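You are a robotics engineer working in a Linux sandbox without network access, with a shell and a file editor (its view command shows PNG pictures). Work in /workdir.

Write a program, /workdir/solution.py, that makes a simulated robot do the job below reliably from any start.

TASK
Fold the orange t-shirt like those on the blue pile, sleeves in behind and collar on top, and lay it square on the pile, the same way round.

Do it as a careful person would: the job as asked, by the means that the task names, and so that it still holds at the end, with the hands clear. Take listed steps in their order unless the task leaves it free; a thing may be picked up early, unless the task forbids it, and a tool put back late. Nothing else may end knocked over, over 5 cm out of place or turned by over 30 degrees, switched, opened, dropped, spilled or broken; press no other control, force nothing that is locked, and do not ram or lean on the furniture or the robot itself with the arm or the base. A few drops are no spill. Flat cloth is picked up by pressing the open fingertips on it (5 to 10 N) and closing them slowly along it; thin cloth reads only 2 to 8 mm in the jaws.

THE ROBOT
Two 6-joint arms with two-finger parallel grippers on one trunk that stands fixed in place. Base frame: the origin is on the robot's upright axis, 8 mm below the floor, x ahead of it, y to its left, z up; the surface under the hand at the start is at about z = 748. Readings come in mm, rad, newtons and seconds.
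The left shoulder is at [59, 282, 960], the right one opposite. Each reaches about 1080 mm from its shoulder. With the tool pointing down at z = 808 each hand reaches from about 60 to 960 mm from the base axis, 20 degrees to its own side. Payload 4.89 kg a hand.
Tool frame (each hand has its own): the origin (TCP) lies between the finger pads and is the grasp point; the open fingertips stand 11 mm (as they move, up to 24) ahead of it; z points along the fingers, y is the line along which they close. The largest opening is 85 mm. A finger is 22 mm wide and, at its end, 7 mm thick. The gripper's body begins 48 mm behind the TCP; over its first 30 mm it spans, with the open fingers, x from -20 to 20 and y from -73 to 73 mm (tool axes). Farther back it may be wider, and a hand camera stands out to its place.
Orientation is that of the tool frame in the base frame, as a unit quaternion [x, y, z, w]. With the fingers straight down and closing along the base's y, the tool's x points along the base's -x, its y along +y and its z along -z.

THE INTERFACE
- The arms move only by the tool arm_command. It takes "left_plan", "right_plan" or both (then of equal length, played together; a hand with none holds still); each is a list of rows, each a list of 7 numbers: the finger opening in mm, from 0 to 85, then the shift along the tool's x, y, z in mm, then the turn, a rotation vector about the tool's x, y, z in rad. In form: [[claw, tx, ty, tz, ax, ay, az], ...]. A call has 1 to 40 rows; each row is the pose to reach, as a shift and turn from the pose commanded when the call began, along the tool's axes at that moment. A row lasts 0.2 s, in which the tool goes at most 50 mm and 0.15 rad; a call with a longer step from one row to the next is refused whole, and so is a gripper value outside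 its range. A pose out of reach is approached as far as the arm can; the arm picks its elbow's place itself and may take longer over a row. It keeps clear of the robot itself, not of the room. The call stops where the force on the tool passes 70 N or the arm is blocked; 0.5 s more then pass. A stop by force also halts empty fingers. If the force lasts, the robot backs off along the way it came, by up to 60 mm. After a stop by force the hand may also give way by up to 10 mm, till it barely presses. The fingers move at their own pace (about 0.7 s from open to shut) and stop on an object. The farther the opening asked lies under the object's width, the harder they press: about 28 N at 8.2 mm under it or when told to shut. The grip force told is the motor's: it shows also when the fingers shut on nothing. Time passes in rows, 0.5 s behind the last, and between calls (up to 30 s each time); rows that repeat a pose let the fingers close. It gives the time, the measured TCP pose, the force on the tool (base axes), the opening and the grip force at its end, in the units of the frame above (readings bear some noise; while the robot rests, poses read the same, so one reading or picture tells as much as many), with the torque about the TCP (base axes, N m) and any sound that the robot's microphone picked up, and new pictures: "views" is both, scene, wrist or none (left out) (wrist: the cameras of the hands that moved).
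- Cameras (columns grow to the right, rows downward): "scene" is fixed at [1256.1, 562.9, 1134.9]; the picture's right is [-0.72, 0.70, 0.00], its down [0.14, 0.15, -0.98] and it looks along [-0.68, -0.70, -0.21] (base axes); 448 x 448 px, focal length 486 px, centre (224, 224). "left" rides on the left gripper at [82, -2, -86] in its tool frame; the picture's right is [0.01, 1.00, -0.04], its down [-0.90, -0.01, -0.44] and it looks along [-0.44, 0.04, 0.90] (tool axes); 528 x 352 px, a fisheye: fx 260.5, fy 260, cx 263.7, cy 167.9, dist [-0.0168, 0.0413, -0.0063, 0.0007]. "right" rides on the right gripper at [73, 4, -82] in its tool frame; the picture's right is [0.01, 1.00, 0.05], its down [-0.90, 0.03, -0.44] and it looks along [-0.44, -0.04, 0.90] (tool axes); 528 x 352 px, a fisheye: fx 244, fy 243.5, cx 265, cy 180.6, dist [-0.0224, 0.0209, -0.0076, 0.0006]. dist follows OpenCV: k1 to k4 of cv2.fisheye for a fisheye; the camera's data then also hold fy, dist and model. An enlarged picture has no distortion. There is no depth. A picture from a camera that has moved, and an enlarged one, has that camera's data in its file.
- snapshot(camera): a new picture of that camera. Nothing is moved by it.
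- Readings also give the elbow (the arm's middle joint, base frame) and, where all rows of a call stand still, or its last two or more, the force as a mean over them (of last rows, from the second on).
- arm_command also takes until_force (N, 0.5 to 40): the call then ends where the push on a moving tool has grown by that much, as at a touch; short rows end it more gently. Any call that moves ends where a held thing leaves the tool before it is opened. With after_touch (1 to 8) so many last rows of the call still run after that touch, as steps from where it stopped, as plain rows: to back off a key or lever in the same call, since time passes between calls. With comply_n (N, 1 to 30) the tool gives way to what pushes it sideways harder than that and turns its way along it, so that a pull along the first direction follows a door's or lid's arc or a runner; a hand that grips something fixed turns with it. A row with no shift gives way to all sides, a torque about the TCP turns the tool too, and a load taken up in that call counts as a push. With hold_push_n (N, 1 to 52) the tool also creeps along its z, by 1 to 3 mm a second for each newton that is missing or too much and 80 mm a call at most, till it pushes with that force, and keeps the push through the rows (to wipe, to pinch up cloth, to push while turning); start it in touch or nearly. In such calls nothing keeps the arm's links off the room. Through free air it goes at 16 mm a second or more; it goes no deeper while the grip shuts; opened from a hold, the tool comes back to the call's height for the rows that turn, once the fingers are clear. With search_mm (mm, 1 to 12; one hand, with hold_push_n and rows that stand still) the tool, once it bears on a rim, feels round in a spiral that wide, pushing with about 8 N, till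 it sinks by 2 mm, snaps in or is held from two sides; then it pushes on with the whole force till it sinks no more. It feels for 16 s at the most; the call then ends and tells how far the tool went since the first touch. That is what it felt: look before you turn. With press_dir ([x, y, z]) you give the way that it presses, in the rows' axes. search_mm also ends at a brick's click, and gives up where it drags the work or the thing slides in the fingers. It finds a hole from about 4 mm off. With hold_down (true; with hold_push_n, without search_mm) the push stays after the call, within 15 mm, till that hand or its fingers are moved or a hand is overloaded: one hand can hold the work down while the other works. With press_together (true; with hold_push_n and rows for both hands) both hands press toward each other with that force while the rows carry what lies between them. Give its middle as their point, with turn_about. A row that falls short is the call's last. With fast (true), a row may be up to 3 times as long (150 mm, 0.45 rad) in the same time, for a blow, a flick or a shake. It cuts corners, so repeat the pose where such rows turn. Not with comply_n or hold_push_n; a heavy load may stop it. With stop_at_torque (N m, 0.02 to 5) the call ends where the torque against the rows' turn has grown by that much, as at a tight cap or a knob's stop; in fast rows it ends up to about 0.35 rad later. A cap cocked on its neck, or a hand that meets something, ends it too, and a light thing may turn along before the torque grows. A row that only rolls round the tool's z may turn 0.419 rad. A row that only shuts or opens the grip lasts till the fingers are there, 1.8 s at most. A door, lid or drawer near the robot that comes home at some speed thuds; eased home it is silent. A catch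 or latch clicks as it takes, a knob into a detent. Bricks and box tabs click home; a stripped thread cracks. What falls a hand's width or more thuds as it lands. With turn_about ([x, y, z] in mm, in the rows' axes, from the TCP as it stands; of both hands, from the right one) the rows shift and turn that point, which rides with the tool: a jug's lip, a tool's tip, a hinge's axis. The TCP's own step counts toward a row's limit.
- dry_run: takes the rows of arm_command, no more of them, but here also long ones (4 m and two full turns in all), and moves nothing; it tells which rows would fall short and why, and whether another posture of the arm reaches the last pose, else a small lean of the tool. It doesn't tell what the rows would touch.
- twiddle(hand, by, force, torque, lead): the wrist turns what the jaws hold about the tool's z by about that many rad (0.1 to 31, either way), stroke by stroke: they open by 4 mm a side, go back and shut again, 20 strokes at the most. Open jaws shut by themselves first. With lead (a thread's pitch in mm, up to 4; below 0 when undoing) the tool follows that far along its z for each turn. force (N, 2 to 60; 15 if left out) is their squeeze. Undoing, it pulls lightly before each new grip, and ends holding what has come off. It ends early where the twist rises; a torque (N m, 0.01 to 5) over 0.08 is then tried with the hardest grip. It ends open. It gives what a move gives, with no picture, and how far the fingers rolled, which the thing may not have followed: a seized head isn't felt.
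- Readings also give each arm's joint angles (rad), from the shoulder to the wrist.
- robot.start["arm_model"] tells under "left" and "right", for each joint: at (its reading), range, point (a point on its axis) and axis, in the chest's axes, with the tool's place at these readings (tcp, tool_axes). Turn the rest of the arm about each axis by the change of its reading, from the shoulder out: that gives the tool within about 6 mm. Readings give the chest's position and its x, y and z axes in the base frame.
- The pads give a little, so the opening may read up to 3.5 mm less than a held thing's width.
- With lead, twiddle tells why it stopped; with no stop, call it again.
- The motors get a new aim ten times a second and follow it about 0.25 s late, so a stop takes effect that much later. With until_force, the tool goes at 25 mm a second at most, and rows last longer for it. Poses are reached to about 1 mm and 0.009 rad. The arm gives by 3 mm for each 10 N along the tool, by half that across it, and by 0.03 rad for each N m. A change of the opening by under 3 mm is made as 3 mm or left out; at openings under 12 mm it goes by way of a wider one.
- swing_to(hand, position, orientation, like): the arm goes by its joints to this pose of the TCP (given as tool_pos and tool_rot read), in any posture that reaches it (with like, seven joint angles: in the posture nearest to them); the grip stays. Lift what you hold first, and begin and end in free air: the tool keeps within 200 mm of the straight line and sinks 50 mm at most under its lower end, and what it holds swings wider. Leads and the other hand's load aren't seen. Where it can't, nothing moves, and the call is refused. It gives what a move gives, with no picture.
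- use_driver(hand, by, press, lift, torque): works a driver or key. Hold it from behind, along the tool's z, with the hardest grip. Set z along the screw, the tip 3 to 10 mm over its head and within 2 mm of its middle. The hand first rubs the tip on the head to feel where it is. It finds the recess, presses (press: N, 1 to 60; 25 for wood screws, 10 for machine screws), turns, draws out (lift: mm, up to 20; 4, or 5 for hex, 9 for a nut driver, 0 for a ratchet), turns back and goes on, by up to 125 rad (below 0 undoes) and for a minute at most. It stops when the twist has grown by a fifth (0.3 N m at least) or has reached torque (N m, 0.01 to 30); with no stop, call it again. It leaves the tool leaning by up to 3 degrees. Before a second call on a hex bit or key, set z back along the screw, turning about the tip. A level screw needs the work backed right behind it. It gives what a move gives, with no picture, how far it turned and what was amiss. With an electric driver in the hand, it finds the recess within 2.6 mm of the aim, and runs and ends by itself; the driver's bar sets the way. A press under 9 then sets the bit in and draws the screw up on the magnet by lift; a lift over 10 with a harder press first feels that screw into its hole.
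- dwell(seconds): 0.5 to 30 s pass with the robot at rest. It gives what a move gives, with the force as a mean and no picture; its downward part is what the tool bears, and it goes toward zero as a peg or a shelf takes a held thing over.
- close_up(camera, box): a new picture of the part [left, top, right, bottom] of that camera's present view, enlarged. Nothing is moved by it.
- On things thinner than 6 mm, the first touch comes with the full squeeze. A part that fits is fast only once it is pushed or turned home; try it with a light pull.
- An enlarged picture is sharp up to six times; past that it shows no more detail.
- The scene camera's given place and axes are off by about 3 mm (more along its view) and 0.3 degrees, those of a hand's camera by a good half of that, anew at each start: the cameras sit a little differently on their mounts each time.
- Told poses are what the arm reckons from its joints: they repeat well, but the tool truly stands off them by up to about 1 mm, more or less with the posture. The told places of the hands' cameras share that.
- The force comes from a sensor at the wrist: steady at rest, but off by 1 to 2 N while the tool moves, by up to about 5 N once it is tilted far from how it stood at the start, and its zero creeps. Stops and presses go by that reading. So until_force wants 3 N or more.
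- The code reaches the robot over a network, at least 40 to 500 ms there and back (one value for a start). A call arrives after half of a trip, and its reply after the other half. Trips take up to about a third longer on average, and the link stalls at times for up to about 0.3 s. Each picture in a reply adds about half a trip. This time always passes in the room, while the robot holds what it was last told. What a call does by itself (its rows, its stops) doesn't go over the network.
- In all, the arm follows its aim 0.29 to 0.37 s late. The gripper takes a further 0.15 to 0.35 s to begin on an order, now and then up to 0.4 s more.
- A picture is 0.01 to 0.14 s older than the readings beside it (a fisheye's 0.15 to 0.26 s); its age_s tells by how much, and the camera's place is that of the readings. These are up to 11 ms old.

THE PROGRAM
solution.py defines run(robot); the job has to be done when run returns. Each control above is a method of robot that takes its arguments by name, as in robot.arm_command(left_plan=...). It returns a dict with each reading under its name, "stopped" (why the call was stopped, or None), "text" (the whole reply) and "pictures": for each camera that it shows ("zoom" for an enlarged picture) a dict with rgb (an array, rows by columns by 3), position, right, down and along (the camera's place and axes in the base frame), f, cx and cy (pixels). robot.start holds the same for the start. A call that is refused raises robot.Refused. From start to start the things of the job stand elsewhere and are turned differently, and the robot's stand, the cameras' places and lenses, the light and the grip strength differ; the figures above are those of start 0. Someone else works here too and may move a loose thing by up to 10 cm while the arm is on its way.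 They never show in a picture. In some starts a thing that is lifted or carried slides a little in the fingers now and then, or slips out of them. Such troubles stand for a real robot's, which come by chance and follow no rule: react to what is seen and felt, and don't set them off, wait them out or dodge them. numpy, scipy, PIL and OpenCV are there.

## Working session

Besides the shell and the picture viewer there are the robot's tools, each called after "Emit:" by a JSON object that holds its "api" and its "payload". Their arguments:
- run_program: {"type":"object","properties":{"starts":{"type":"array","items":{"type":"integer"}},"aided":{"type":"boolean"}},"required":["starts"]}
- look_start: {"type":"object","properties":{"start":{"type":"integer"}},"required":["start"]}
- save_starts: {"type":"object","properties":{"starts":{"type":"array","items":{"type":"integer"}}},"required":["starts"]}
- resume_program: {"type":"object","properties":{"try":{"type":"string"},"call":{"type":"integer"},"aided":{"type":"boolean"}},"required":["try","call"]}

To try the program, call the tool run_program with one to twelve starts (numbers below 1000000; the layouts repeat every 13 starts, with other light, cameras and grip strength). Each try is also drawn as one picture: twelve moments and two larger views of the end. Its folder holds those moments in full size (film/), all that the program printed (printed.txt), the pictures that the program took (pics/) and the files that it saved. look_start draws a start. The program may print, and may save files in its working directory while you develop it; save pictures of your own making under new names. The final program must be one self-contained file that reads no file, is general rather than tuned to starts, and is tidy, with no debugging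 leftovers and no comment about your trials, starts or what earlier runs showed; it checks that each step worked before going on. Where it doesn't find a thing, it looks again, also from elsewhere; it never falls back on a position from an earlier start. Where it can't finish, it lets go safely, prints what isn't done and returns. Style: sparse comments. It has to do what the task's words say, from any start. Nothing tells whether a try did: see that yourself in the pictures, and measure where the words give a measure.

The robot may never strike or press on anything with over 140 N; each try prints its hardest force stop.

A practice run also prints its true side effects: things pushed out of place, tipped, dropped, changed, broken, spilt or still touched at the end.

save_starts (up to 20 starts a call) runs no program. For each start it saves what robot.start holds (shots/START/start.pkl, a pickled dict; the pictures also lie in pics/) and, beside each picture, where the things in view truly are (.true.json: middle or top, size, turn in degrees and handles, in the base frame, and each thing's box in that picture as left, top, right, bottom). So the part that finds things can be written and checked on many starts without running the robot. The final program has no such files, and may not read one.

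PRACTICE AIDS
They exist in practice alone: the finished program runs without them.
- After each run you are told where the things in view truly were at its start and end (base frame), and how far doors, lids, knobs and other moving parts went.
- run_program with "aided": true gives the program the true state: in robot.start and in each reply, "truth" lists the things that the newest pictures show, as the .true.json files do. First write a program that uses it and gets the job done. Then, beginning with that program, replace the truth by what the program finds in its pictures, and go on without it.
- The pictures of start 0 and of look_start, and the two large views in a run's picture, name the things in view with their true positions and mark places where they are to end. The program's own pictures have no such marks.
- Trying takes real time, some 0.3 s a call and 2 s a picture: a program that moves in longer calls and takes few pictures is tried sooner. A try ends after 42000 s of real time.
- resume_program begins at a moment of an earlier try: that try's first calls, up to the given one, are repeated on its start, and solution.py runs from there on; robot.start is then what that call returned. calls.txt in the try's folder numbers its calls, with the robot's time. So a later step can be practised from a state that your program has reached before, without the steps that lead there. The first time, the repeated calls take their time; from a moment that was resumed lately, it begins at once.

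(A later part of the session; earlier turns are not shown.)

View /workdir/pics/all0.png

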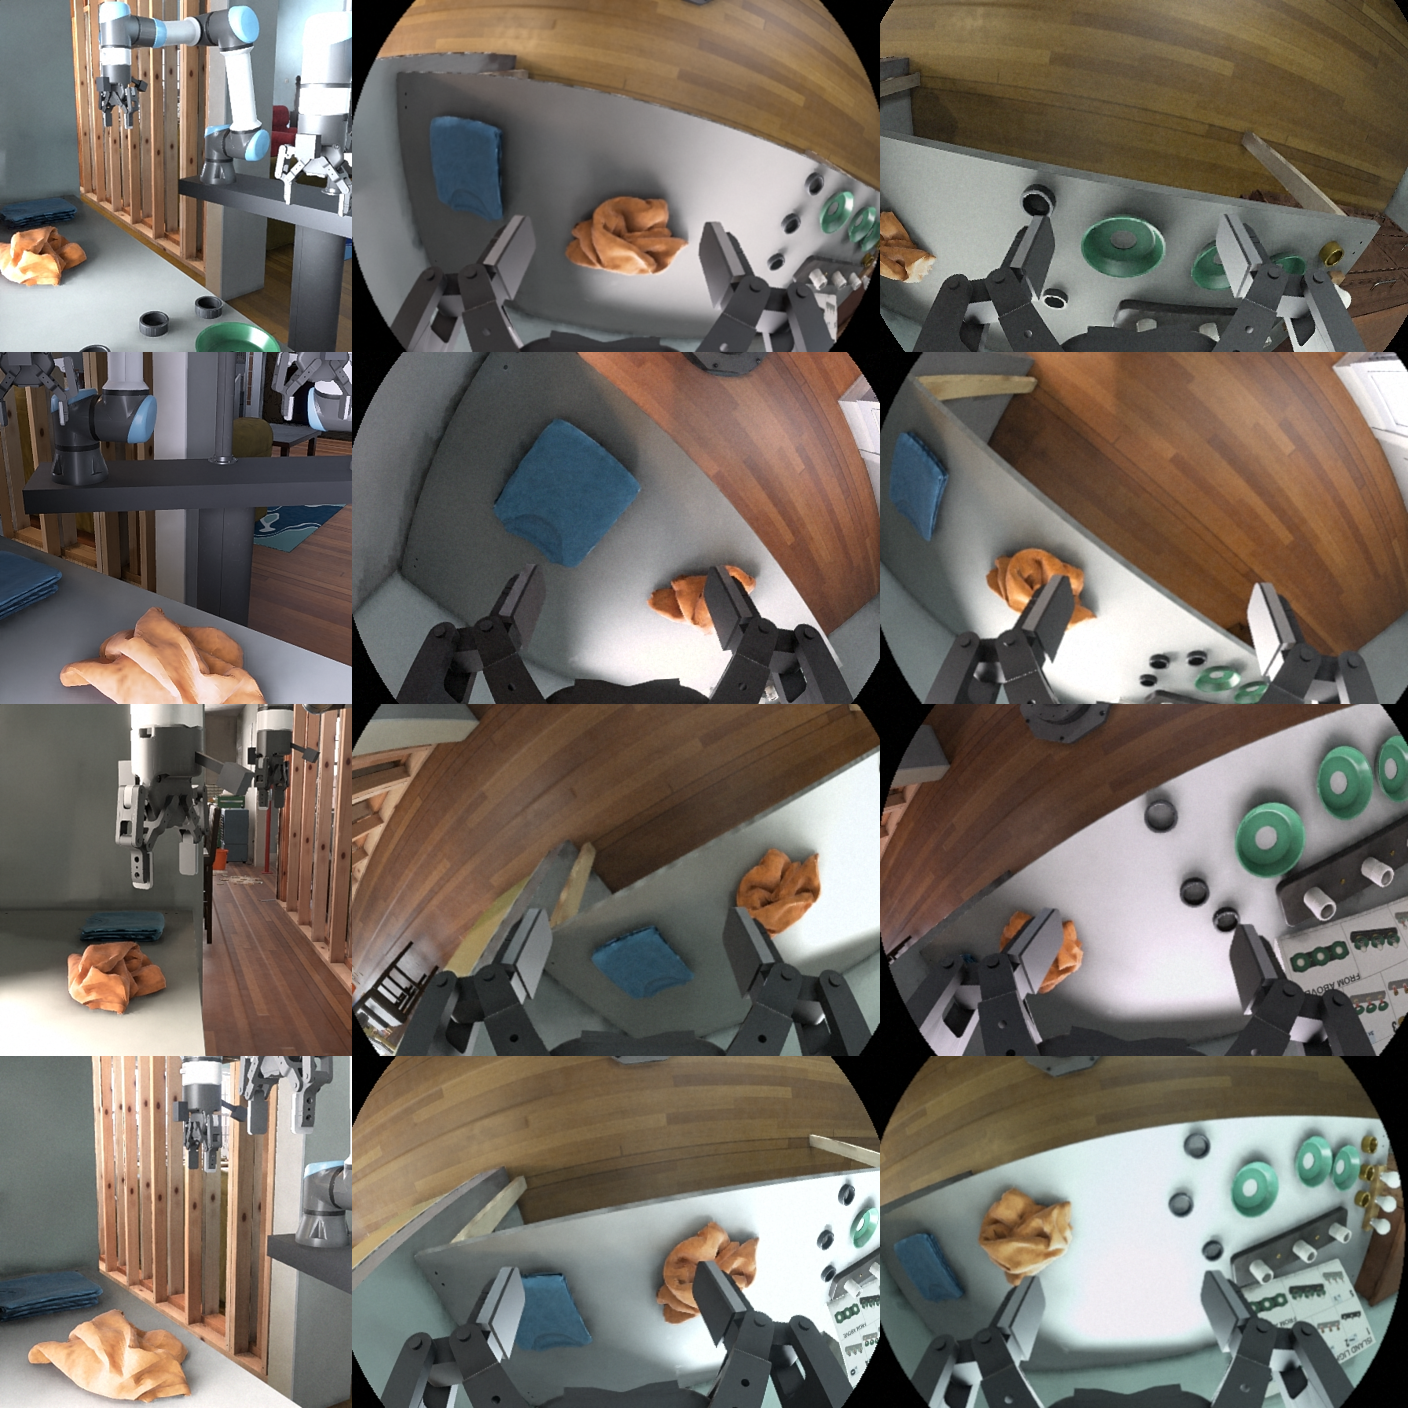

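View /workdir/pics/all1.png

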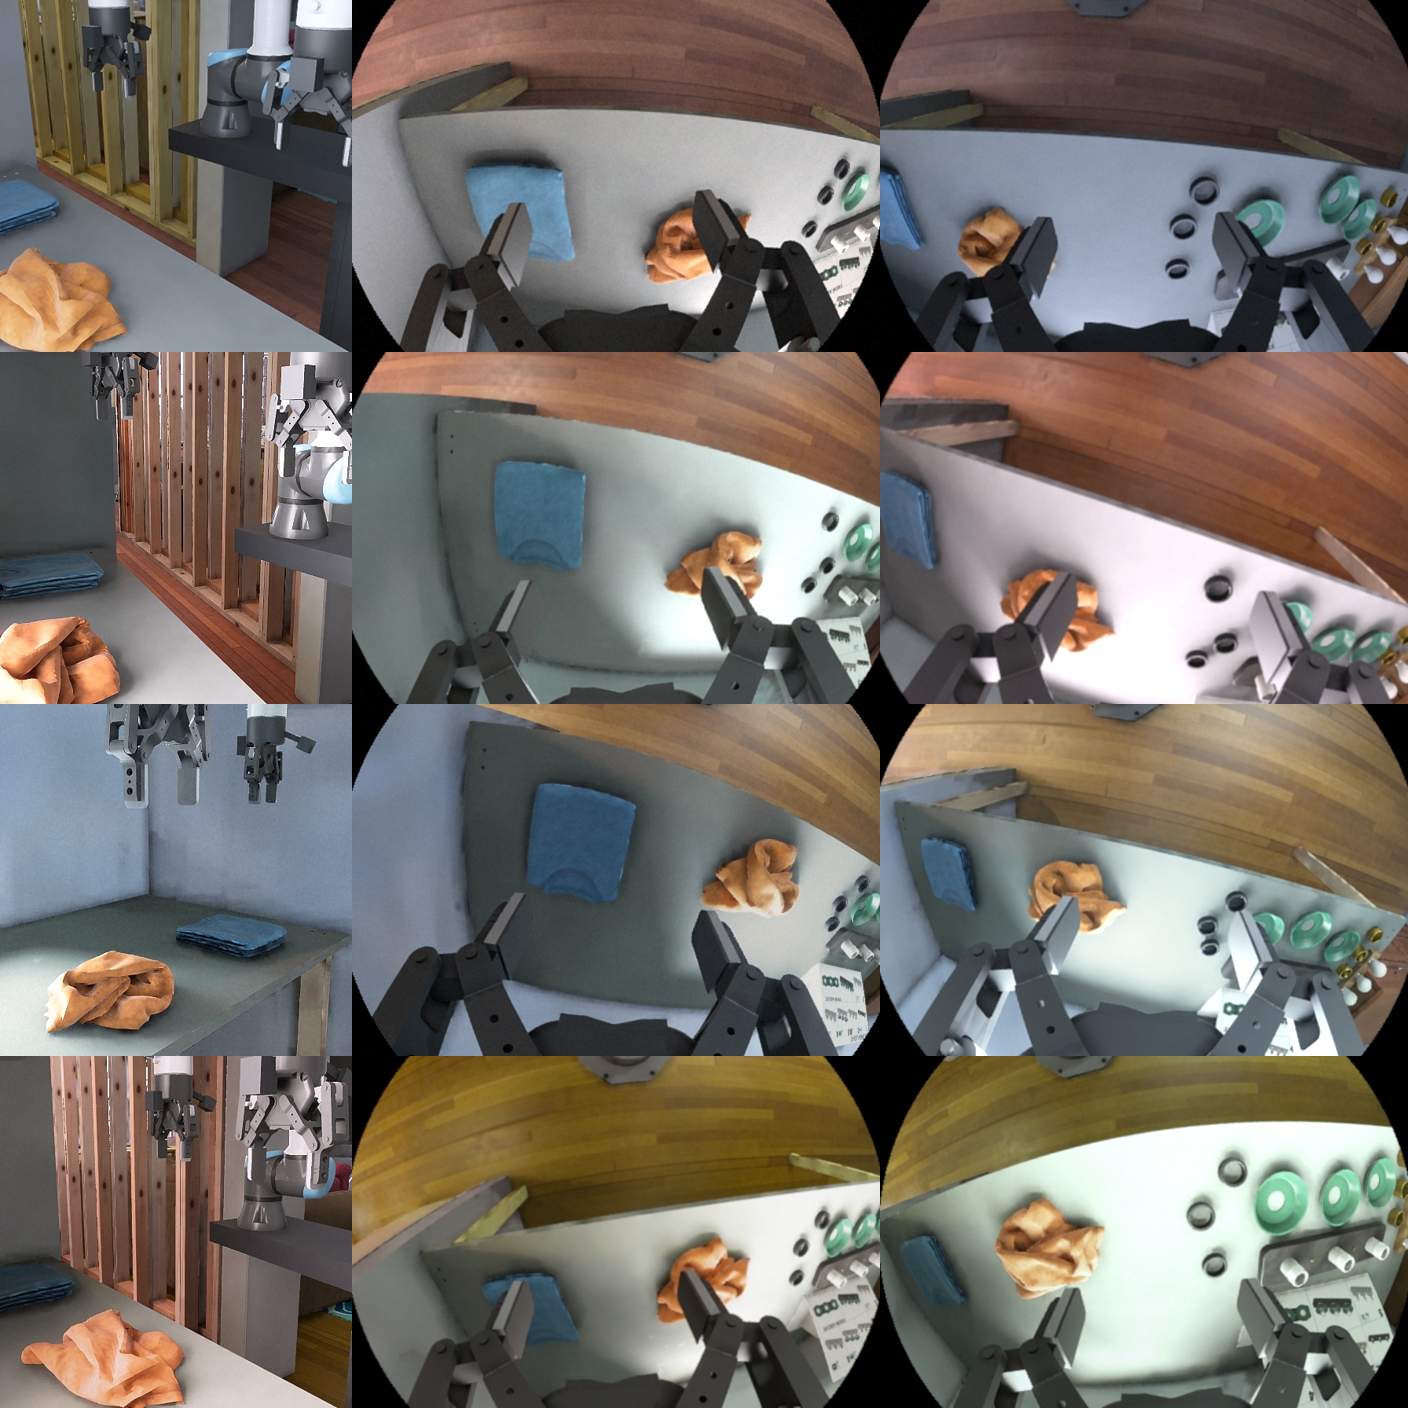

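View /workdir/pics/all2.png

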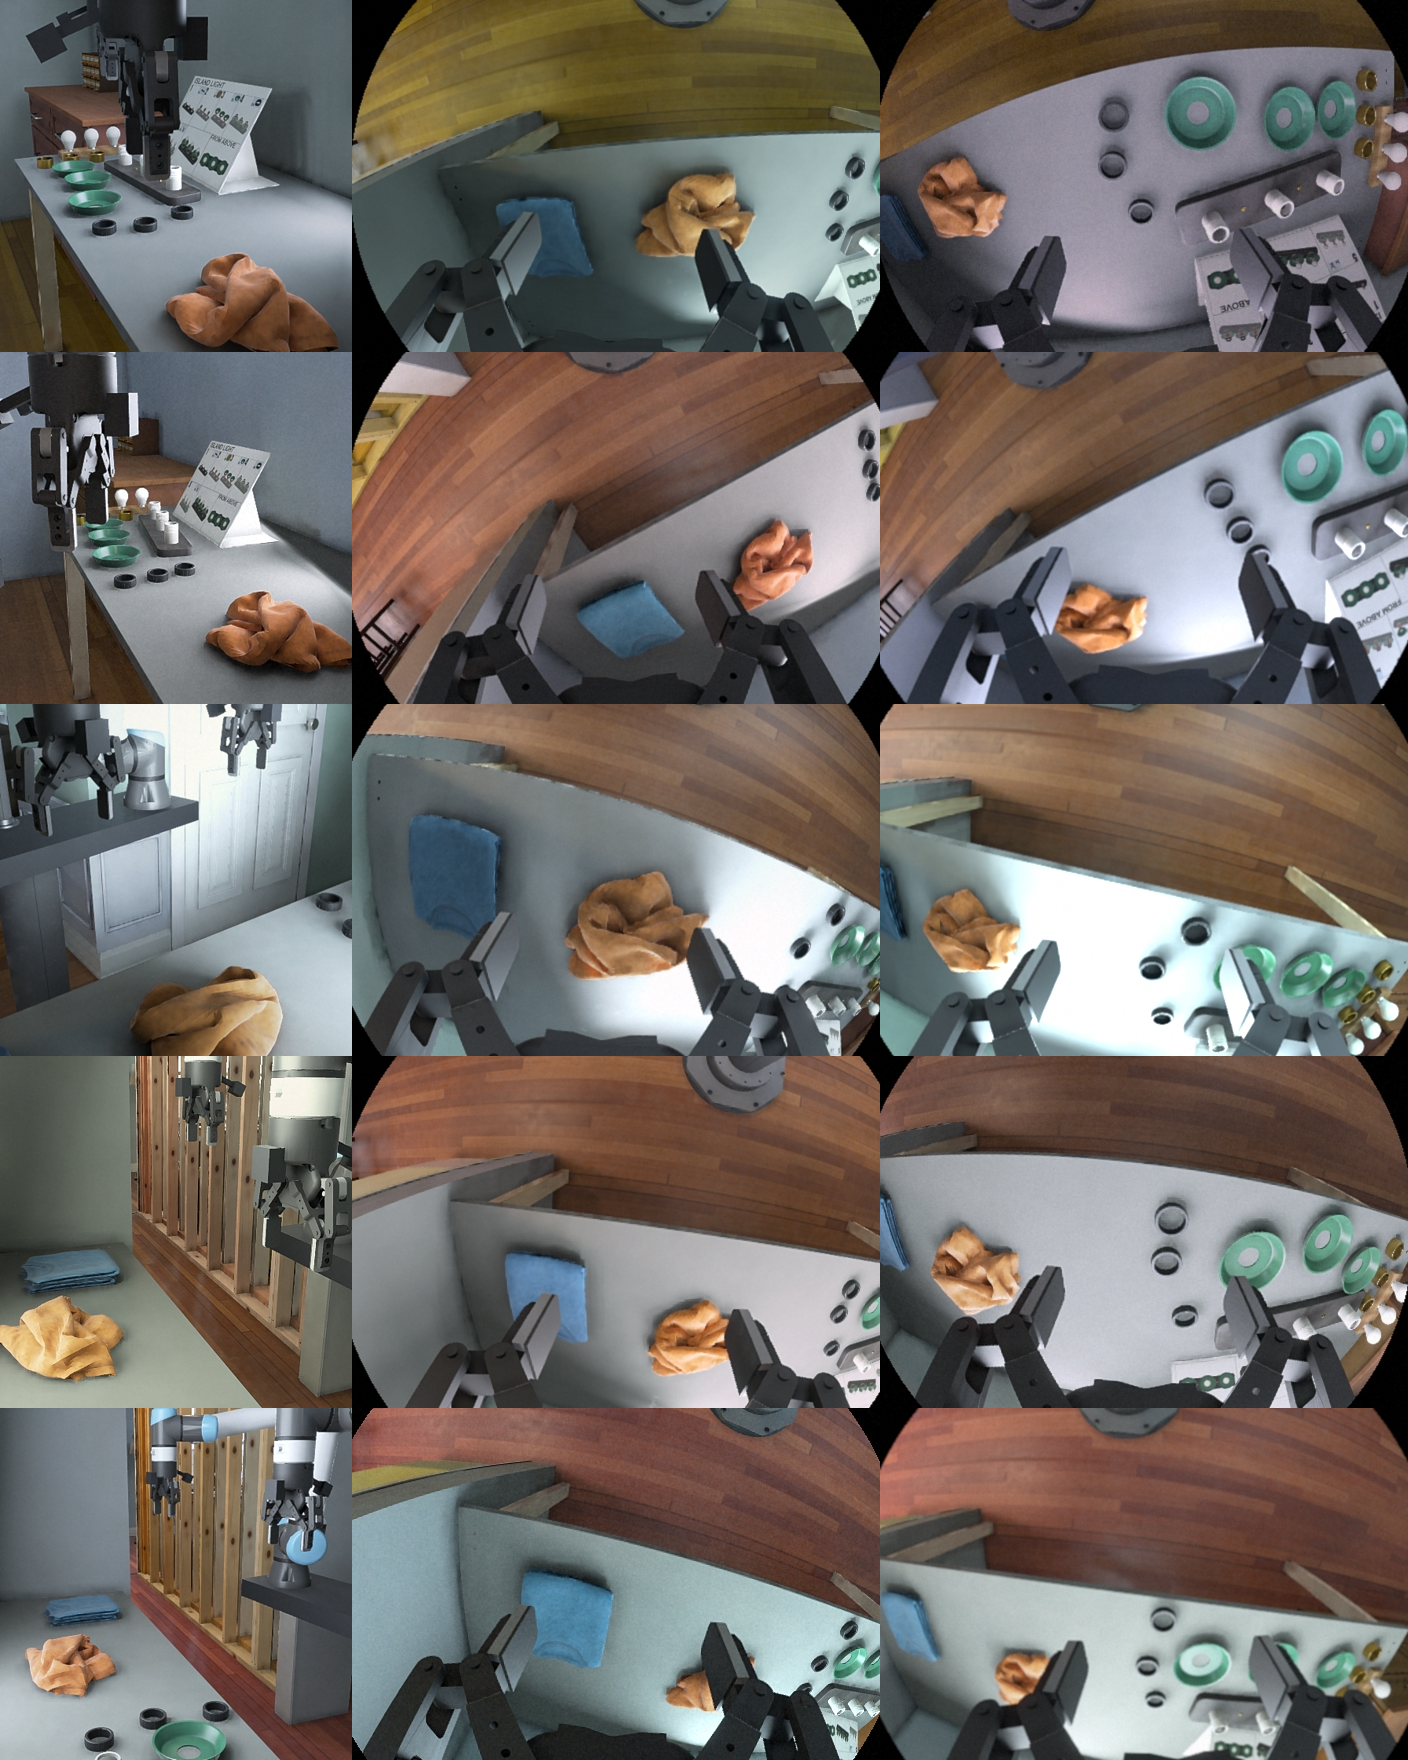

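```bash
mkdir -p /workdir/dev && cd /workdir && python3 -c "
import importlib.metadata as m
print([(d.name,d.version) for d in m.distributions()])"
cat > dev/base.py <<'EOF'
import time
import pickle
import cv2
import numpy as np
from scipy.spatial.transform import Rotation as Rot

HANDS = ("left", "right")
UP = np.array([0.0, 0.0, 1.0])


def unit(v):
    v = np.asarray(v, float)
    return v / (np.linalg.norm(v) + 1e-12)


def down(yaw=0.0, pitch=0.0, roll=0.0):
    """Fingers down; the camera looks along yaw; pitch tips the fingers toward yaw."""
    return Rot.from_euler("ZYX", [yaw, -pitch, roll]) * Rot.from_quat([0, 1, 0, 0])


def project(pic, pts):
    d = np.asarray(pts, float) - pic["position"]
    x, y, z = d @ pic["right"], d @ pic["down"], d @ pic["along"]
    if pic.get("model") == "fisheye":
        r = np.hypot(x, y) + 1e-9
        t = np.arctan2(r, z)
        k = pic["dist"]
        t2 = t * t
        s = t * (1 + t2 * (k[0] + t2 * (k[1] + t2 * (k[2] + t2 * k[3])))) / r
    else:
        s = 1 / np.maximum(z, 1e-3)
    return np.stack([pic["cx"] + pic["f"] * x * s, pic["cy"] + pic.get("fy", pic["f"]) * y * s], -1)


def rays(pic, px):
    px = np.asarray(px, float)
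    x = (px[..., 0] - pic["cx"]) / pic["f"]
    y = (px[..., 1] - pic["cy"]) / pic.get("fy", pic["f"])
    z = np.ones_like(x)
    if pic.get("model") == "fisheye":
        r = np.hypot(x, y) + 1e-9
        t, k = r.copy(), pic["dist"]
        for _ in range(8):
            t2 = t * t
            t = r / (1 + t2 * (k[0] + t2 * (k[1] + t2 * (k[2] + t2 * k[3]))))
        x, y, z = x / r * np.sin(t), y / r * np.sin(t), np.cos(t)
    d = x[..., None] * pic["right"] + y[..., None] * pic["down"] + z[..., None] * pic["along"]
    return d / np.linalg.norm(d, axis=-1, keepdims=True)


def on_plane(pic, px, z):
    d = rays(pic, px)
    return pic["position"] + d * ((z - pic["position"][2]) / d[..., 2])[..., None]


class Arms:
    def __init__(self, robot):
        self.robot = robot
        self.last = robot.start
        self.claw = {h: (0.0 if self.last[h + "_opening"] < 20 else min(85.0, self.last[h + "_opening"])) for h in HANDS}
        self.n = 0
        self.t0 = time.time()

    def pos(self, h):
        return np.array(self.last[h + "_tool_pos"], float)

    def rot(self, h):
        return Rot.from_quat(self.last[h + "_tool_rot"])

    def force(self, h):
        return np.array(self.last[h + "_ft_force"], float)

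    def play(self, paths, **opts):
        """paths: hand -> list of (position, rotation, opening) in the base frame."""
        n = len(next(iter(paths.values())))
        for i in range(0, n, 40):
            plans = {}
            for h, path in paths.items():
                p0, inv = self.pos(h), self.rot(h).inv()
                plans[h + "_plan"] = [[float(c), *map(float, inv.apply(p - p0)), *map(float, (inv * r).as_rotvec())] for p, r, c in path[i:i + 40]]
                self.claw[h] = path[i:i + 40][-1][2]
            self.last = self.robot.arm_command(**plans, **opts)
            if self.last["stopped"]:
                print("stopped:", self.last["stopped"])
                break
        return self.last

    def route(self, legs, step=45.0, turn=0.14):
        """legs: list of dicts hand -> (position, rotation, opening), None keeps; 'step', 'rows' optional."""
        hands = [h for h in HANDS if any(h in leg for leg in legs)]
        now = {h: (self.pos(h), self.rot(h), self.claw[h]) for h in hands}
        paths = {h: [] for h in hands}
        for leg in legs:
            goal, n = {}, leg.get("rows", 1)
            for h in hands:
                g = tuple(leg.get(h, ())) + (None,) * 3
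                goal[h] = tuple(a if b is None else b for a, b in zip(now[h], g))
                n = max(n, np.linalg.norm(goal[h][0] - now[h][0]) / leg.get("step", step), (goal[h][1] * now[h][1].inv()).magnitude() / leg.get("turn", turn))
            n = int(np.ceil(n))
            for h in hands:
                (p, r, c), (q, s, d) = now[h], goal[h]
                q = np.asarray(q, float)
                w = (s * r.inv()).as_rotvec()
                paths[h] += [(p + (q - p) * k / n, Rot.from_rotvec(w * k / n) * r, c + (d - c) * k / n if leg.get("ramp") else d) for k in range(1, n + 1)]
                now[h] = (q, s, d)
        return paths

    def go(self, *legs, step=45.0, turn=0.14, **opts):
        return self.play(self.route(legs, step, turn), **opts)

    def log(self, tag):
        r = self.last
        print(f"[{tag}] t={r['t']} real={time.time()-self.t0:.0f}", *[f"{h[0]}: p={r[h+'_tool_pos']} F={r[h+'_ft_force']} o={r[h+'_opening']}" for h in HANDS])

    def snap(self, cam, tag="", box=None):
        r = self.robot.close_up(camera=cam, box=[int(b) for b in box]) if box is not None else self.robot.snapshot(camera=cam)
        pic = next(iter(r["pictures"].values()))
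        self.n += 1
        truth = r.get("truth")
        pickle.dump({"pic": pic, "truth": truth, "state": {k: v for k, v in self.last.items() if k not in ("pictures",)}}, open(f"s{self.n:03d}_{tag}_{cam}.pkl", "wb"))
        if truth:
            things = truth["things"] if isinstance(truth, dict) else truth
            for o in things:
                if o["name"].startswith("orange"):
                    self.shirt = o
                    print("   truth", tag, {k: v for k, v in o.items() if k not in ("name", "box")})
        return pic
EOF
cat > dev/e1.py <<'EOF'

def run(robot):
    A = Arms(robot)
    tr = robot.start["truth"]
    print(tr)
    things = tr["things"] if isinstance(tr, dict) else tr
    sh = [o for o in things if o["name"].startswith("orange")][0]
    pile = [o for o in things if "blue" in o["name"]][0]
    c = np.array(sh["centre"]); pc = np.array(pile["centre"])
    zt = min(p[2] for p in sh["own_corners"]) - 2
    look = down(0, -0.45)
    A.go({"left": ([c[0] + 10, c[1], zt + 260], look), "right": ([pc[0] - 20, pc[1], zt + 260], look)})
    A.log("above"); print(A.last["text"])
    for h, cc in (("left", c), ("right", pc)):
        p = A.snap(h, "above")
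        u, v = project(p, cc)
        z = A.snap(h, "zoom", [u - 110, v - 110, u + 110, v + 110] if v > 110 else [u - 110, 0, u + 110, 220])
        print({k: (v if k != "rgb" else v.shape) for k, v in z.items()})
    A.log("pics")
    A.go({"left": ([c[0], c[1], zt + 110], down(0), 60), "right": ([500, -350, 1000], down(0))})
    A.go({"left": ([c[0], c[1], zt + 5],)}, until_force=4)
    A.log("touch"); print(A.last["text"])
    A.go({"left": (None, None, 0)})
    A.log("shut"); print(A.last["text"])
    A.go({"left": ([c[0] - 60, c[1], zt + 560],), "right": ([560, -350, 950], down(1.2, 1.0))})
    A.log("up"); print(A.last["text"])
    A.snap("right", "hang"); A.snap("scene", "hang"); A.snap("left", "hang")
    A.log("pics")
    A.last = robot.dwell(seconds=3)
    A.log("dwell")
    A.snap("right", "hang")
EOF
cat dev/base.py dev/e1.py > solution.py
```

```text
[('opencv-python-headless', '4.12.0.88'), ('PyOpenGL', '3.1.10'), ('scipy', '1.16.1'), ('pillow', '12.3.0'), ('fsspec', '2024.12.0'), ('numpy', '2.3.5'), ('absl-py', '2.2.2'), ('glfw', '2.10.0'), ('mujoco', '3.10.0'), ('etils', '1.12.0'), ('typing_extensions', '4.15.0'), ('importlib_resources', '6.4.4'), ('zipp', '3.21.0')]
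```

Emit:
{"api": "run_program", "payload": {"starts": [3], "aided": true}}

```text
start 3: the program ran to its end; ended at 19 s after 14 calls; force stops 0; side effects: child tee is still touched; picture: runs/003_start3/film.png
truly, at the start (base frame, mm): orange t-shirt middle [759.0, 43.0, 773.0], its own corners (two of the hem, then the upper outer ends) [[778.0, 43.0, 748.0], [728.0, 87.0, 748.0], [695.0, 114.0, 752.0], [845.0, -5.0, 748.0]], the middle of its top edge [722.0, 152.0, 748.0], 24% lying open; shade ring middle [687.0, 388.0, 756.0], turned -22.0 degrees; shade ring middle [565.0, 413.0, 756.0], turned 20.0 degrees; folded blue t-shirt middle [845.0, -293.0, 778.0], turned -78.0 degrees; folded blue t-shirt middle [857.0, -299.0, 757.0], turned -81.0 degrees
truly, at the end (base frame, mm): orange t-shirt middle [724.0, 40.0, 1139.0], its own corners (two of the hem, then the upper outer ends) [[780.0, -16.0, 988.0], [779.0, 46.0, 990.0], [642.0, 41.0, 1133.0], [802.0, 34.0, 1119.0]], the middle of its top edge [667.0, 95.0, 1107.0], 14% lying open; folded blue t-shirt middle [845.0, -293.0, 778.0], turned -78.0 degrees; folded blue t-shirt middle [857.0, -299.0, 757.0], turned -81.0 degrees
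0.003, -0.001]
left_ft_force: [-0.1, 0.1, -0.2]
left_moment: [0.0, -0.03, 0.02]
left_opening: 10.8
left_finger_force: 32.5
left_joint angles: [0.346, 0.881, 0.0, 0.028, 0.909, 1.566, 0.346]
left_elbow: [366.0, 302.0, 1229.9]
left hand out of reach, approached as far as the arm can: row 11 (row 11: joint 3 at its end (1 is at the shoulder); short by 31.0 mm and 0.0 rad)
right_tool_pos: [555.2, -350.3, 954.9]
right_tool_rot: [-0.461, 0.767, 0.249, 0.371]
right_ft_force: [-1.4, -3.4, -0.6]
right_moment: [0.38, -0.12, -0.02]
right_opening: 85.2
right_finger_force: 0.0
right_joint angles: [-0.571, 0.045, 0.0, 2.276, 2.149, 0.656, -1.737]
right_elbow: [80.2, -424.0, 1385.0]
left joints allow a turn about the tool's z of: [3.316, -2.618]
right joints allow a turn about the tool's z of: [4.712, -1.222]
chest position: [-0.0, 0.1, 960.1]
chest axes: [[1.0, 0.0, 0.0], [0.0, 1.0, 0.0001], [0.0, -0.0001, 1.0]]
   truth hang {'centre': [724.0, 39.0, 1138.0], 'corners': [[655.0, 101.0, 1166.0], [624.0, 30.0, 1162.0], [785.0, -31.0, 1108.0], [835.0, 25.0, 1129.0]], 'top_z': 1236.0, 'own_corners': [[783.0, -18.0, 989.0], [779.0, 43.0, 989.0], [642.0, 41.0, 1132.0], [802.0, 33.0, 1119.0]], 'lies_open': 0.14, 'neck': [666.0, 94.0, 1106.0]}
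   truth hang {'centre': [724.0, 39.0, 1138.0], 'corners': [[654.0, 101.0, 1165.0], [624.0, 28.0, 1162.0], [785.0, -29.0, 1107.0], [835.0, 25.0, 1128.0]], 'top_z': 1236.0, 'own_corners': [[784.0, -14.0, 988.0], [776.0, 48.0, 988.0], [642.0, 39.0, 1132.0], [802.0, 34.0, 1118.0]], 'lies_open': 0.14, 'neck': [667.0, 93.0, 1105.0]}
   truth hang {'centre': [724.0, 39.0, 1138.0], 'corners': [[655.0, 102.0, 1166.0], [624.0, 30.0, 1162.0], [784.0, -29.0, 1107.0], [835.0, 27.0, 1128.0]], 'top_z': 1236.0, 'own_corners': [[779.0, -15.0, 987.0], [777.0, 48.0, 989.0], [642.0, 41.0, 1132.0], [802.0, 35.0, 1118.0]], 'lies_open': 0.14, 'neck': [667.0, 96.0, 1106.0]}
[pics] t=14.9 real=104 l: p=[708.1, 43.5, 1228.6] F=[-0.1, 0.1, -0.2] o=10.8 r: p=[555.2, -350.3, 954.9] F=[-1.4, -3.4, -0.6] o=85.2
[dwell] t=18.8 real=139 l: p=[708.1, 43.6, 1229.1] F=[-0.1, -0.4, -0.5] o=10.8 r: p=[555.0, -350.0, 954.7] F=[-1.0, -3.2, -0.4] o=85.2
   truth hang {'centre': [724.0, 40.0, 1139.0], 'corners': [[655.0, 102.0, 1167.0], [624.0, 30.0, 1162.0], [783.0, -30.0, 1108.0], [835.0, 25.0, 1129.0]], 'top_z': 1236.0, 'own_corners': [[780.0, -16.0, 988.0], [779.0, 46.0, 990.0], [642.0, 41.0, 1133.0], [802.0, 34.0, 1119.0]], 'lies_open': 0.14, 'neck': [667.0, 95.0, 1107.0]}
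```

```bash
cd /workdir; ls runs/003_start3 runs/003_start3/*/; cat runs/003_start3/calls.txt | cut -c1-200; grep -E '^\[[a-z]|^\{' runs/003_start3/printed.txt | cut -c1-500
```

```text
runs/003_start3:
calls.txt
film
film.png
pics
printed.txt
s001_above_left.pkl
s002_zoom_left.pkl
s003_above_right.pkl
s004_zoom_right.pkl
s005_hang_right.pkl
s006_hang_scene.pkl
s007_hang_left.pkl
s008_hang_right.pkl
solution.py

runs/003_start3/film/:
00_0s.png
01_0s.png
02_6s.png
03_6s.png
04_6s.png
05_12s.png
06_12s.png
07_15s.png
08_15s.png
09_15s.png
10_19s.png
11_19s.png

runs/003_start3/pics/:
000_left.json
000_left.png
000_right.json
000_right.png
000_scene.json
000_scene.png
002_left.json
002_left.png
003_zoom.json
003_zoom.png
004_right.json
004_right.png
005_zoom.json
005_zoom.png
012_right.json
012_right.png
013_scene.json
013_scene.png
014_left.json
014_left.png
016_right.json
016_right.png
1 2.6 s arm_command
2 2.7 s snapshot
3 2.8 s close_up
4 2.9 s snapshot
5 3.0 s close_up
6 5.6 s arm_command
7 9.6 s arm_command
8 11.9 s arm_command
9 14.9 s arm_command
10 15.0 s snapshot
11 15.1 s snapshot
12 15.2 s snapshot
13 18.8 s dwell
14 18.8 s snapshot
[above] t=2.6 real=1 l: p=[749.2, 70.6, 1018.1] F=[-1.1, -0.3, 0.1] o=85.2 r: p=[808.4, -286.1, 1007.5] F=[0.8, 0.3, 1.1] o=85.2
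{'position': array([ 710.6,   68.5, 1122.6]), 'right': array([0.0244, 0.9981, 0.0575]), 'down': array([ 0.9987, -0.0269,  0.0436]), 'along': array([ 0.0451,  0.0563, -0.9974]), 'f': 435.5, 'cx': 343.1, 'cy': 203.7, 'age_s': 0.174, 'rgb': (528, 528, 3)}
{'position': array([ 773.6, -291.5, 1113.3]), 'right': array([0.0208, 0.998 , 0.0593]), 'down': array([ 0.9963, -0.0256,  0.0819]), 'along': array([ 0.0832,  0.0575, -0.9949]), 'f': 482.9, 'cx': 305.3, 'cy': 180.3, 'age_s': 0.232, 'rgb': (528, 528, 3)}
[pics] t=2.6 real=3 l: p=[749.2, 70.6, 1018.1] F=[-1.1, -0.3, 0.1] o=85.2 r: p=[808.4, -286.1, 1007.5] F=[0.8, 0.3, 1.1] o=85.2
[touch] t=9.6 real=28 l: p=[759.0, 43.8, 784.4] F=[-0.5, 0.0, 2.7] o=60.5 r: p=[499.7, -350.1, 1001.4] F=[0.0, -0.4, 0.7] o=85.2
[shut] t=11.9 real=64 l: p=[759.4, 43.9, 787.1] F=[0.6, 2.0, 8.2] o=11.2 r: p=[499.6, -350.0, 1001.4] F=[0.0, -0.1, 0.5] o=85.2
[up] t=14.9 real=100 l: p=[708.1, 43.5, 1228.6] F=[-0.1, 0.1, -0.2] o=10.8 r: p=[555.2, -350.3, 954.9] F=[-1.4, -3.4, -0.6] o=85.2
[pics] t=14.9 real=104 l: p=[708.1, 43.5, 1228.6] F=[-0.1, 0.1, -0.2] o=10.8 r: p=[555.2, -350.3, 954.9] F=[-1.4, -3.4, -0.6] o=85.2
[dwell] t=18.8 real=139 l: p=[708.1, 43.6, 1229.1] F=[-0.1, -0.4, -0.5] o=10.8 r: p=[555.0, -350.0, 954.7] F=[-1.0, -3.2, -0.4] o=85.2
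```

View /workdir/runs/003_start3/film.png

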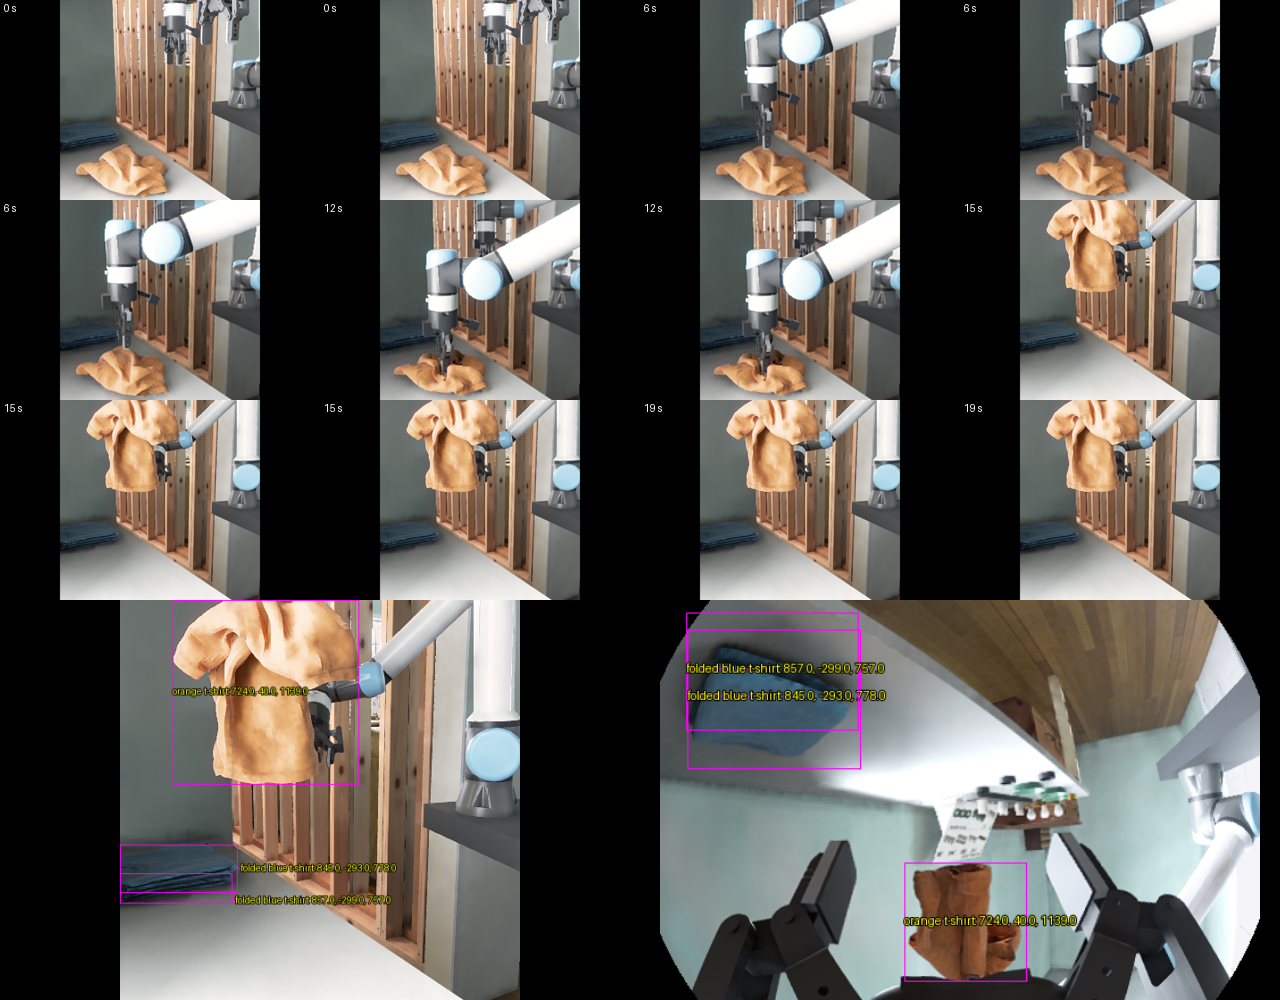

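```bash
cd /workdir && cat > dev/mont.py <<'EOF'
import sys
from PIL import Image, ImageDraw
def mont(files,out,cols=3,h=None,rot=False):
    ims=[Image.open(f).convert('RGB') if isinstance(f,str) else f for f in files]
    if rot: ims=[i.rotate(180) for i in ims]
    if h: ims=[i.resize((int(i.width*h/i.height),h)) for i in ims]
    w=max(i.width for i in ims);hh=max(i.height for i in ims)
    rows=(len(ims)+cols-1)//cols
    W=Image.new('RGB',(w*min(cols,len(ims)),hh*rows))
    for k,i in enumerate(ims):
        W.paste(i,(w*(k%cols),hh*(k//cols)))
        if isinstance(files[k],str): ImageDraw.Draw(W).text((w*(k%cols)+3,hh*(k//cols)+3),'/'.join(files[k].split('/')[-3::2]),fill=(255,255,0))
    W.save(out)
if __name__=='__main__':
    mont(sys.argv[3:],'pics/m.png',int(sys.argv[1]),int(sys.argv[2]) or None)
EOF
R=runs/003_start3/pics; python3 dev/mont.py 3 0 $R/003_zoom.png $R/005_zoom.png $R/013_scene.png $R/002_left.png $R/004_right.png $R/014_left.png; grep -n "out of reach" runs/003_start3/printed.txt
```

```text
12:left hand out of reach, approached as far as the arm can: row 8 (row 8: joint 3 at its end (1 is at the shoulder); short by 37.0 mm and 0.052 rad)
21:right hand out of reach, approached as far as the arm can: row 8 (row 8: joint 3 at its end (1 is at the shoulder); short by 18.0 mm and 0.035 rad)
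89:left hand out of reach, approached as far as the arm can: row 11 (row 11: joint 3 at its end (1 is at the shoulder); short by 31.0 mm and 0.0 rad)
```

View /workdir/pics/m.png

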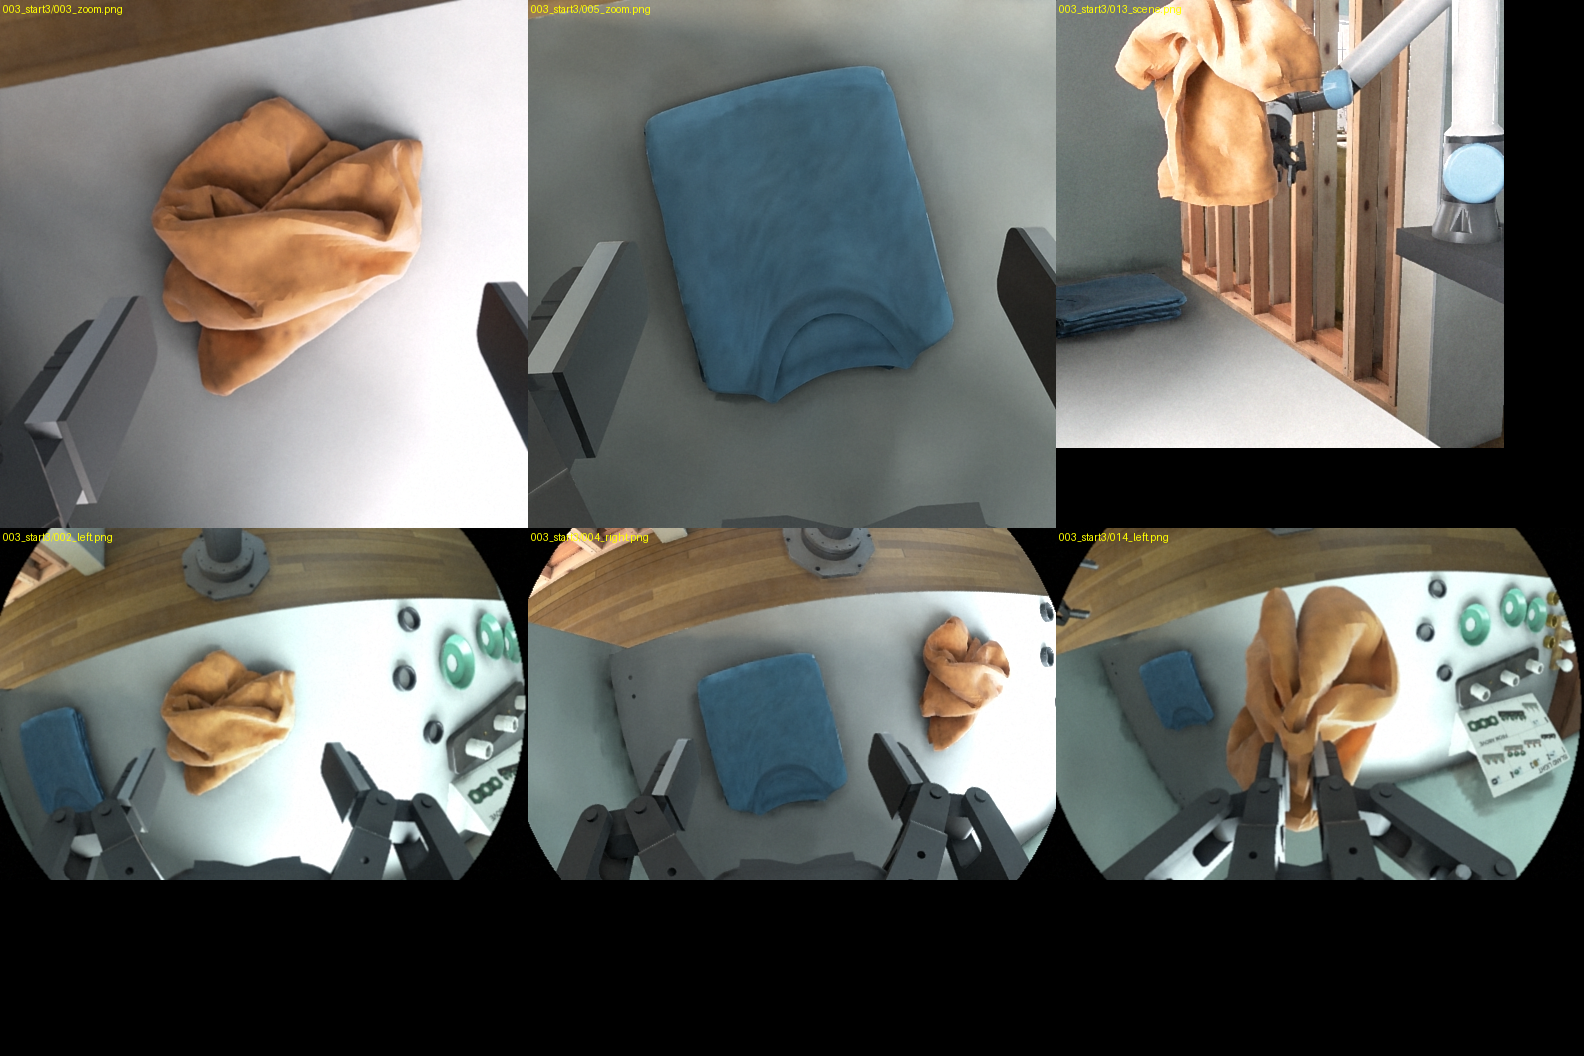

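```bash
cd /workdir && cat > dev/maps.py <<'EOF'
import sys; sys.path.insert(0,'dev')
from base import *
import json
from PIL import Image
from mont import mont
ims=[]
for i in range(13):
    d=pickle.load(open(f'shots/{i}/start.pkl','rb'))
    th={}
    for c in ['scene','left','right']:
        for o in json.load(open(f'shots/{i}/pics/000_{c}.true.json'))['things']: th[(o['name'],tuple(o['centre']))]=o
    zt=[o for o in th.values() if o['name']=='shade ring'][0]['foot_top_z'][0]
    S=4
    xs=np.arange(1400,200,-S);ys=np.arange(900,-1000,-S)
    X,Y=np.meshgrid(xs,ys,indexing='ij');P=np.stack([X,Y,X*0+zt],-1)
    outs=[]
    for c in ['left','right']:
        p=d['pictures'][c];uv=project(p,P).astype(np.float32)
        im=cv2.remap(p['rgb'],uv[...,0],uv[...,1],cv2.INTER_LINEAR)
        outs.append(im)
    o=np.where((outs[0].sum(-1)>outs[1].sum(-1))[...,None],outs[0],outs[1]).copy()
    for y,col in((420,(255,0,0)),(-420,(0,255,0))):
        cv2.circle(o,((900-y)//S,(1400-60)//S),926//S,col,1)
        cv2.circle(o,((900-y)//S,(1400-60)//S),1040//S,col,1)
    cv2.putText(o,str(i),(5,20),0,0.7,(255,255,0),2)
    ims.append(Image.fromarray(o))
    print(i,zt,[(o['centre'][:2]) for o in th.values() if o['name']=='shade ring'])
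mont(ims,'pics/m.png',4)
EOF
python3 dev/maps.py
```

```text
0 748.0 [[767.0, 145.0], [874.0, 114.0], [999.0, 124.0]]Traceback (most recent call last):
  File "/workdir/dev/maps.py", line 12, in <module>
    zt=[o for o in th.values() if o['name']=='shade ring'][0]['foot_top_z'][0]
       ~~~~~~~~~~~~~~~~~~~~~~~~~~~~~~~~~~~~~~~~~~~~~~~~~~~^^^
IndexError: list index out of range
```

View /workdir/pics/m.png

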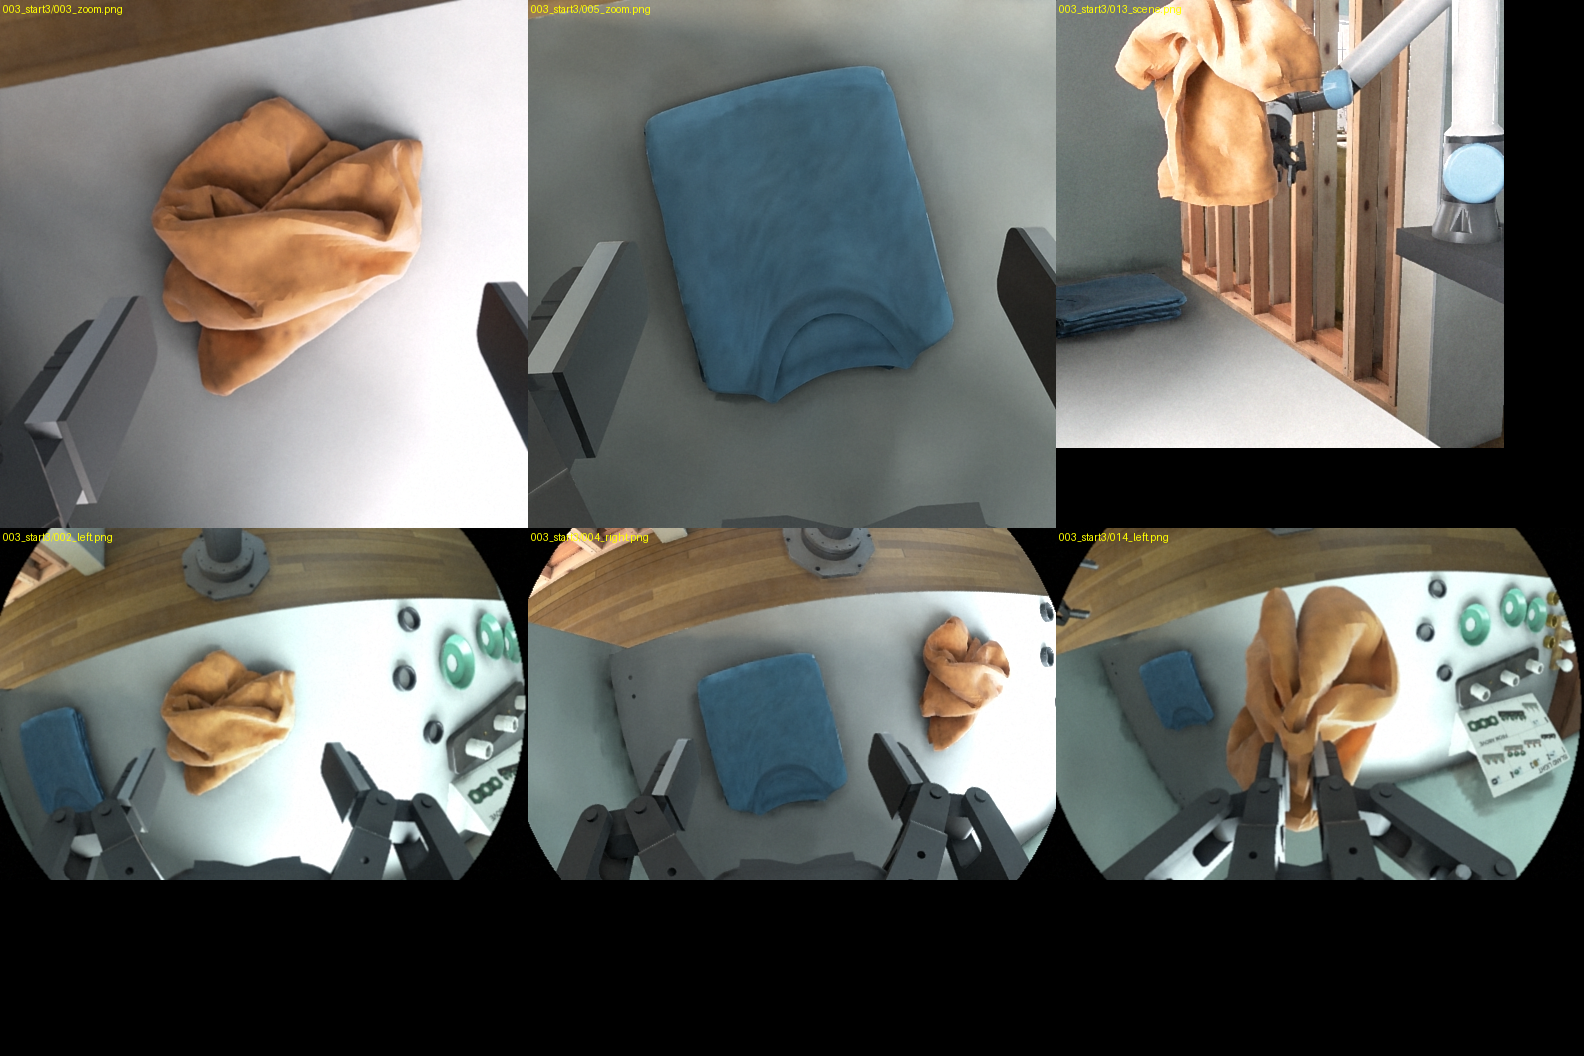

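```bash
cd /workdir && sed -i "s/    zt=\[o for.*/    zt=min(p[2] for o in th.values() if o['name'].startswith('orange') for p in o['own_corners'])-2/" dev/maps.py && python3 dev/maps.py
```

```text
0 747.0 [[767.0, 145.0], [874.0, 114.0], [999.0, 124.0]]
1 734.0 []
2 741.0 [[449.0, 487.0], [575.0, 554.0], [629.0, 621.0]]
3 746.0 [[687.0, 388.0], [565.0, 413.0]]
4 744.0 [[703.0, 231.0], [776.0, 200.0], [888.0, 196.0]]
5 740.0 [[749.0, 100.0]]
6 740.0 [[713.0, 406.0]]
7 748.0 [[721.0, 385.0], [641.0, 442.0], [827.0, 419.0]]
8 732.0 [[622.0, 357.0], [708.0, 350.0], [804.0, 399.0]]
9 734.0 [[439.0, 594.0], [506.0, 643.0], [564.0, 694.0]]
10 747.0 [[776.0, 228.0], [865.0, 158.0]]
11 729.0 [[672.0, 166.0], [749.0, 166.0], [878.0, 218.0]]
12 734.0 [[720.0, 101.0], [838.0, 65.0]]
```

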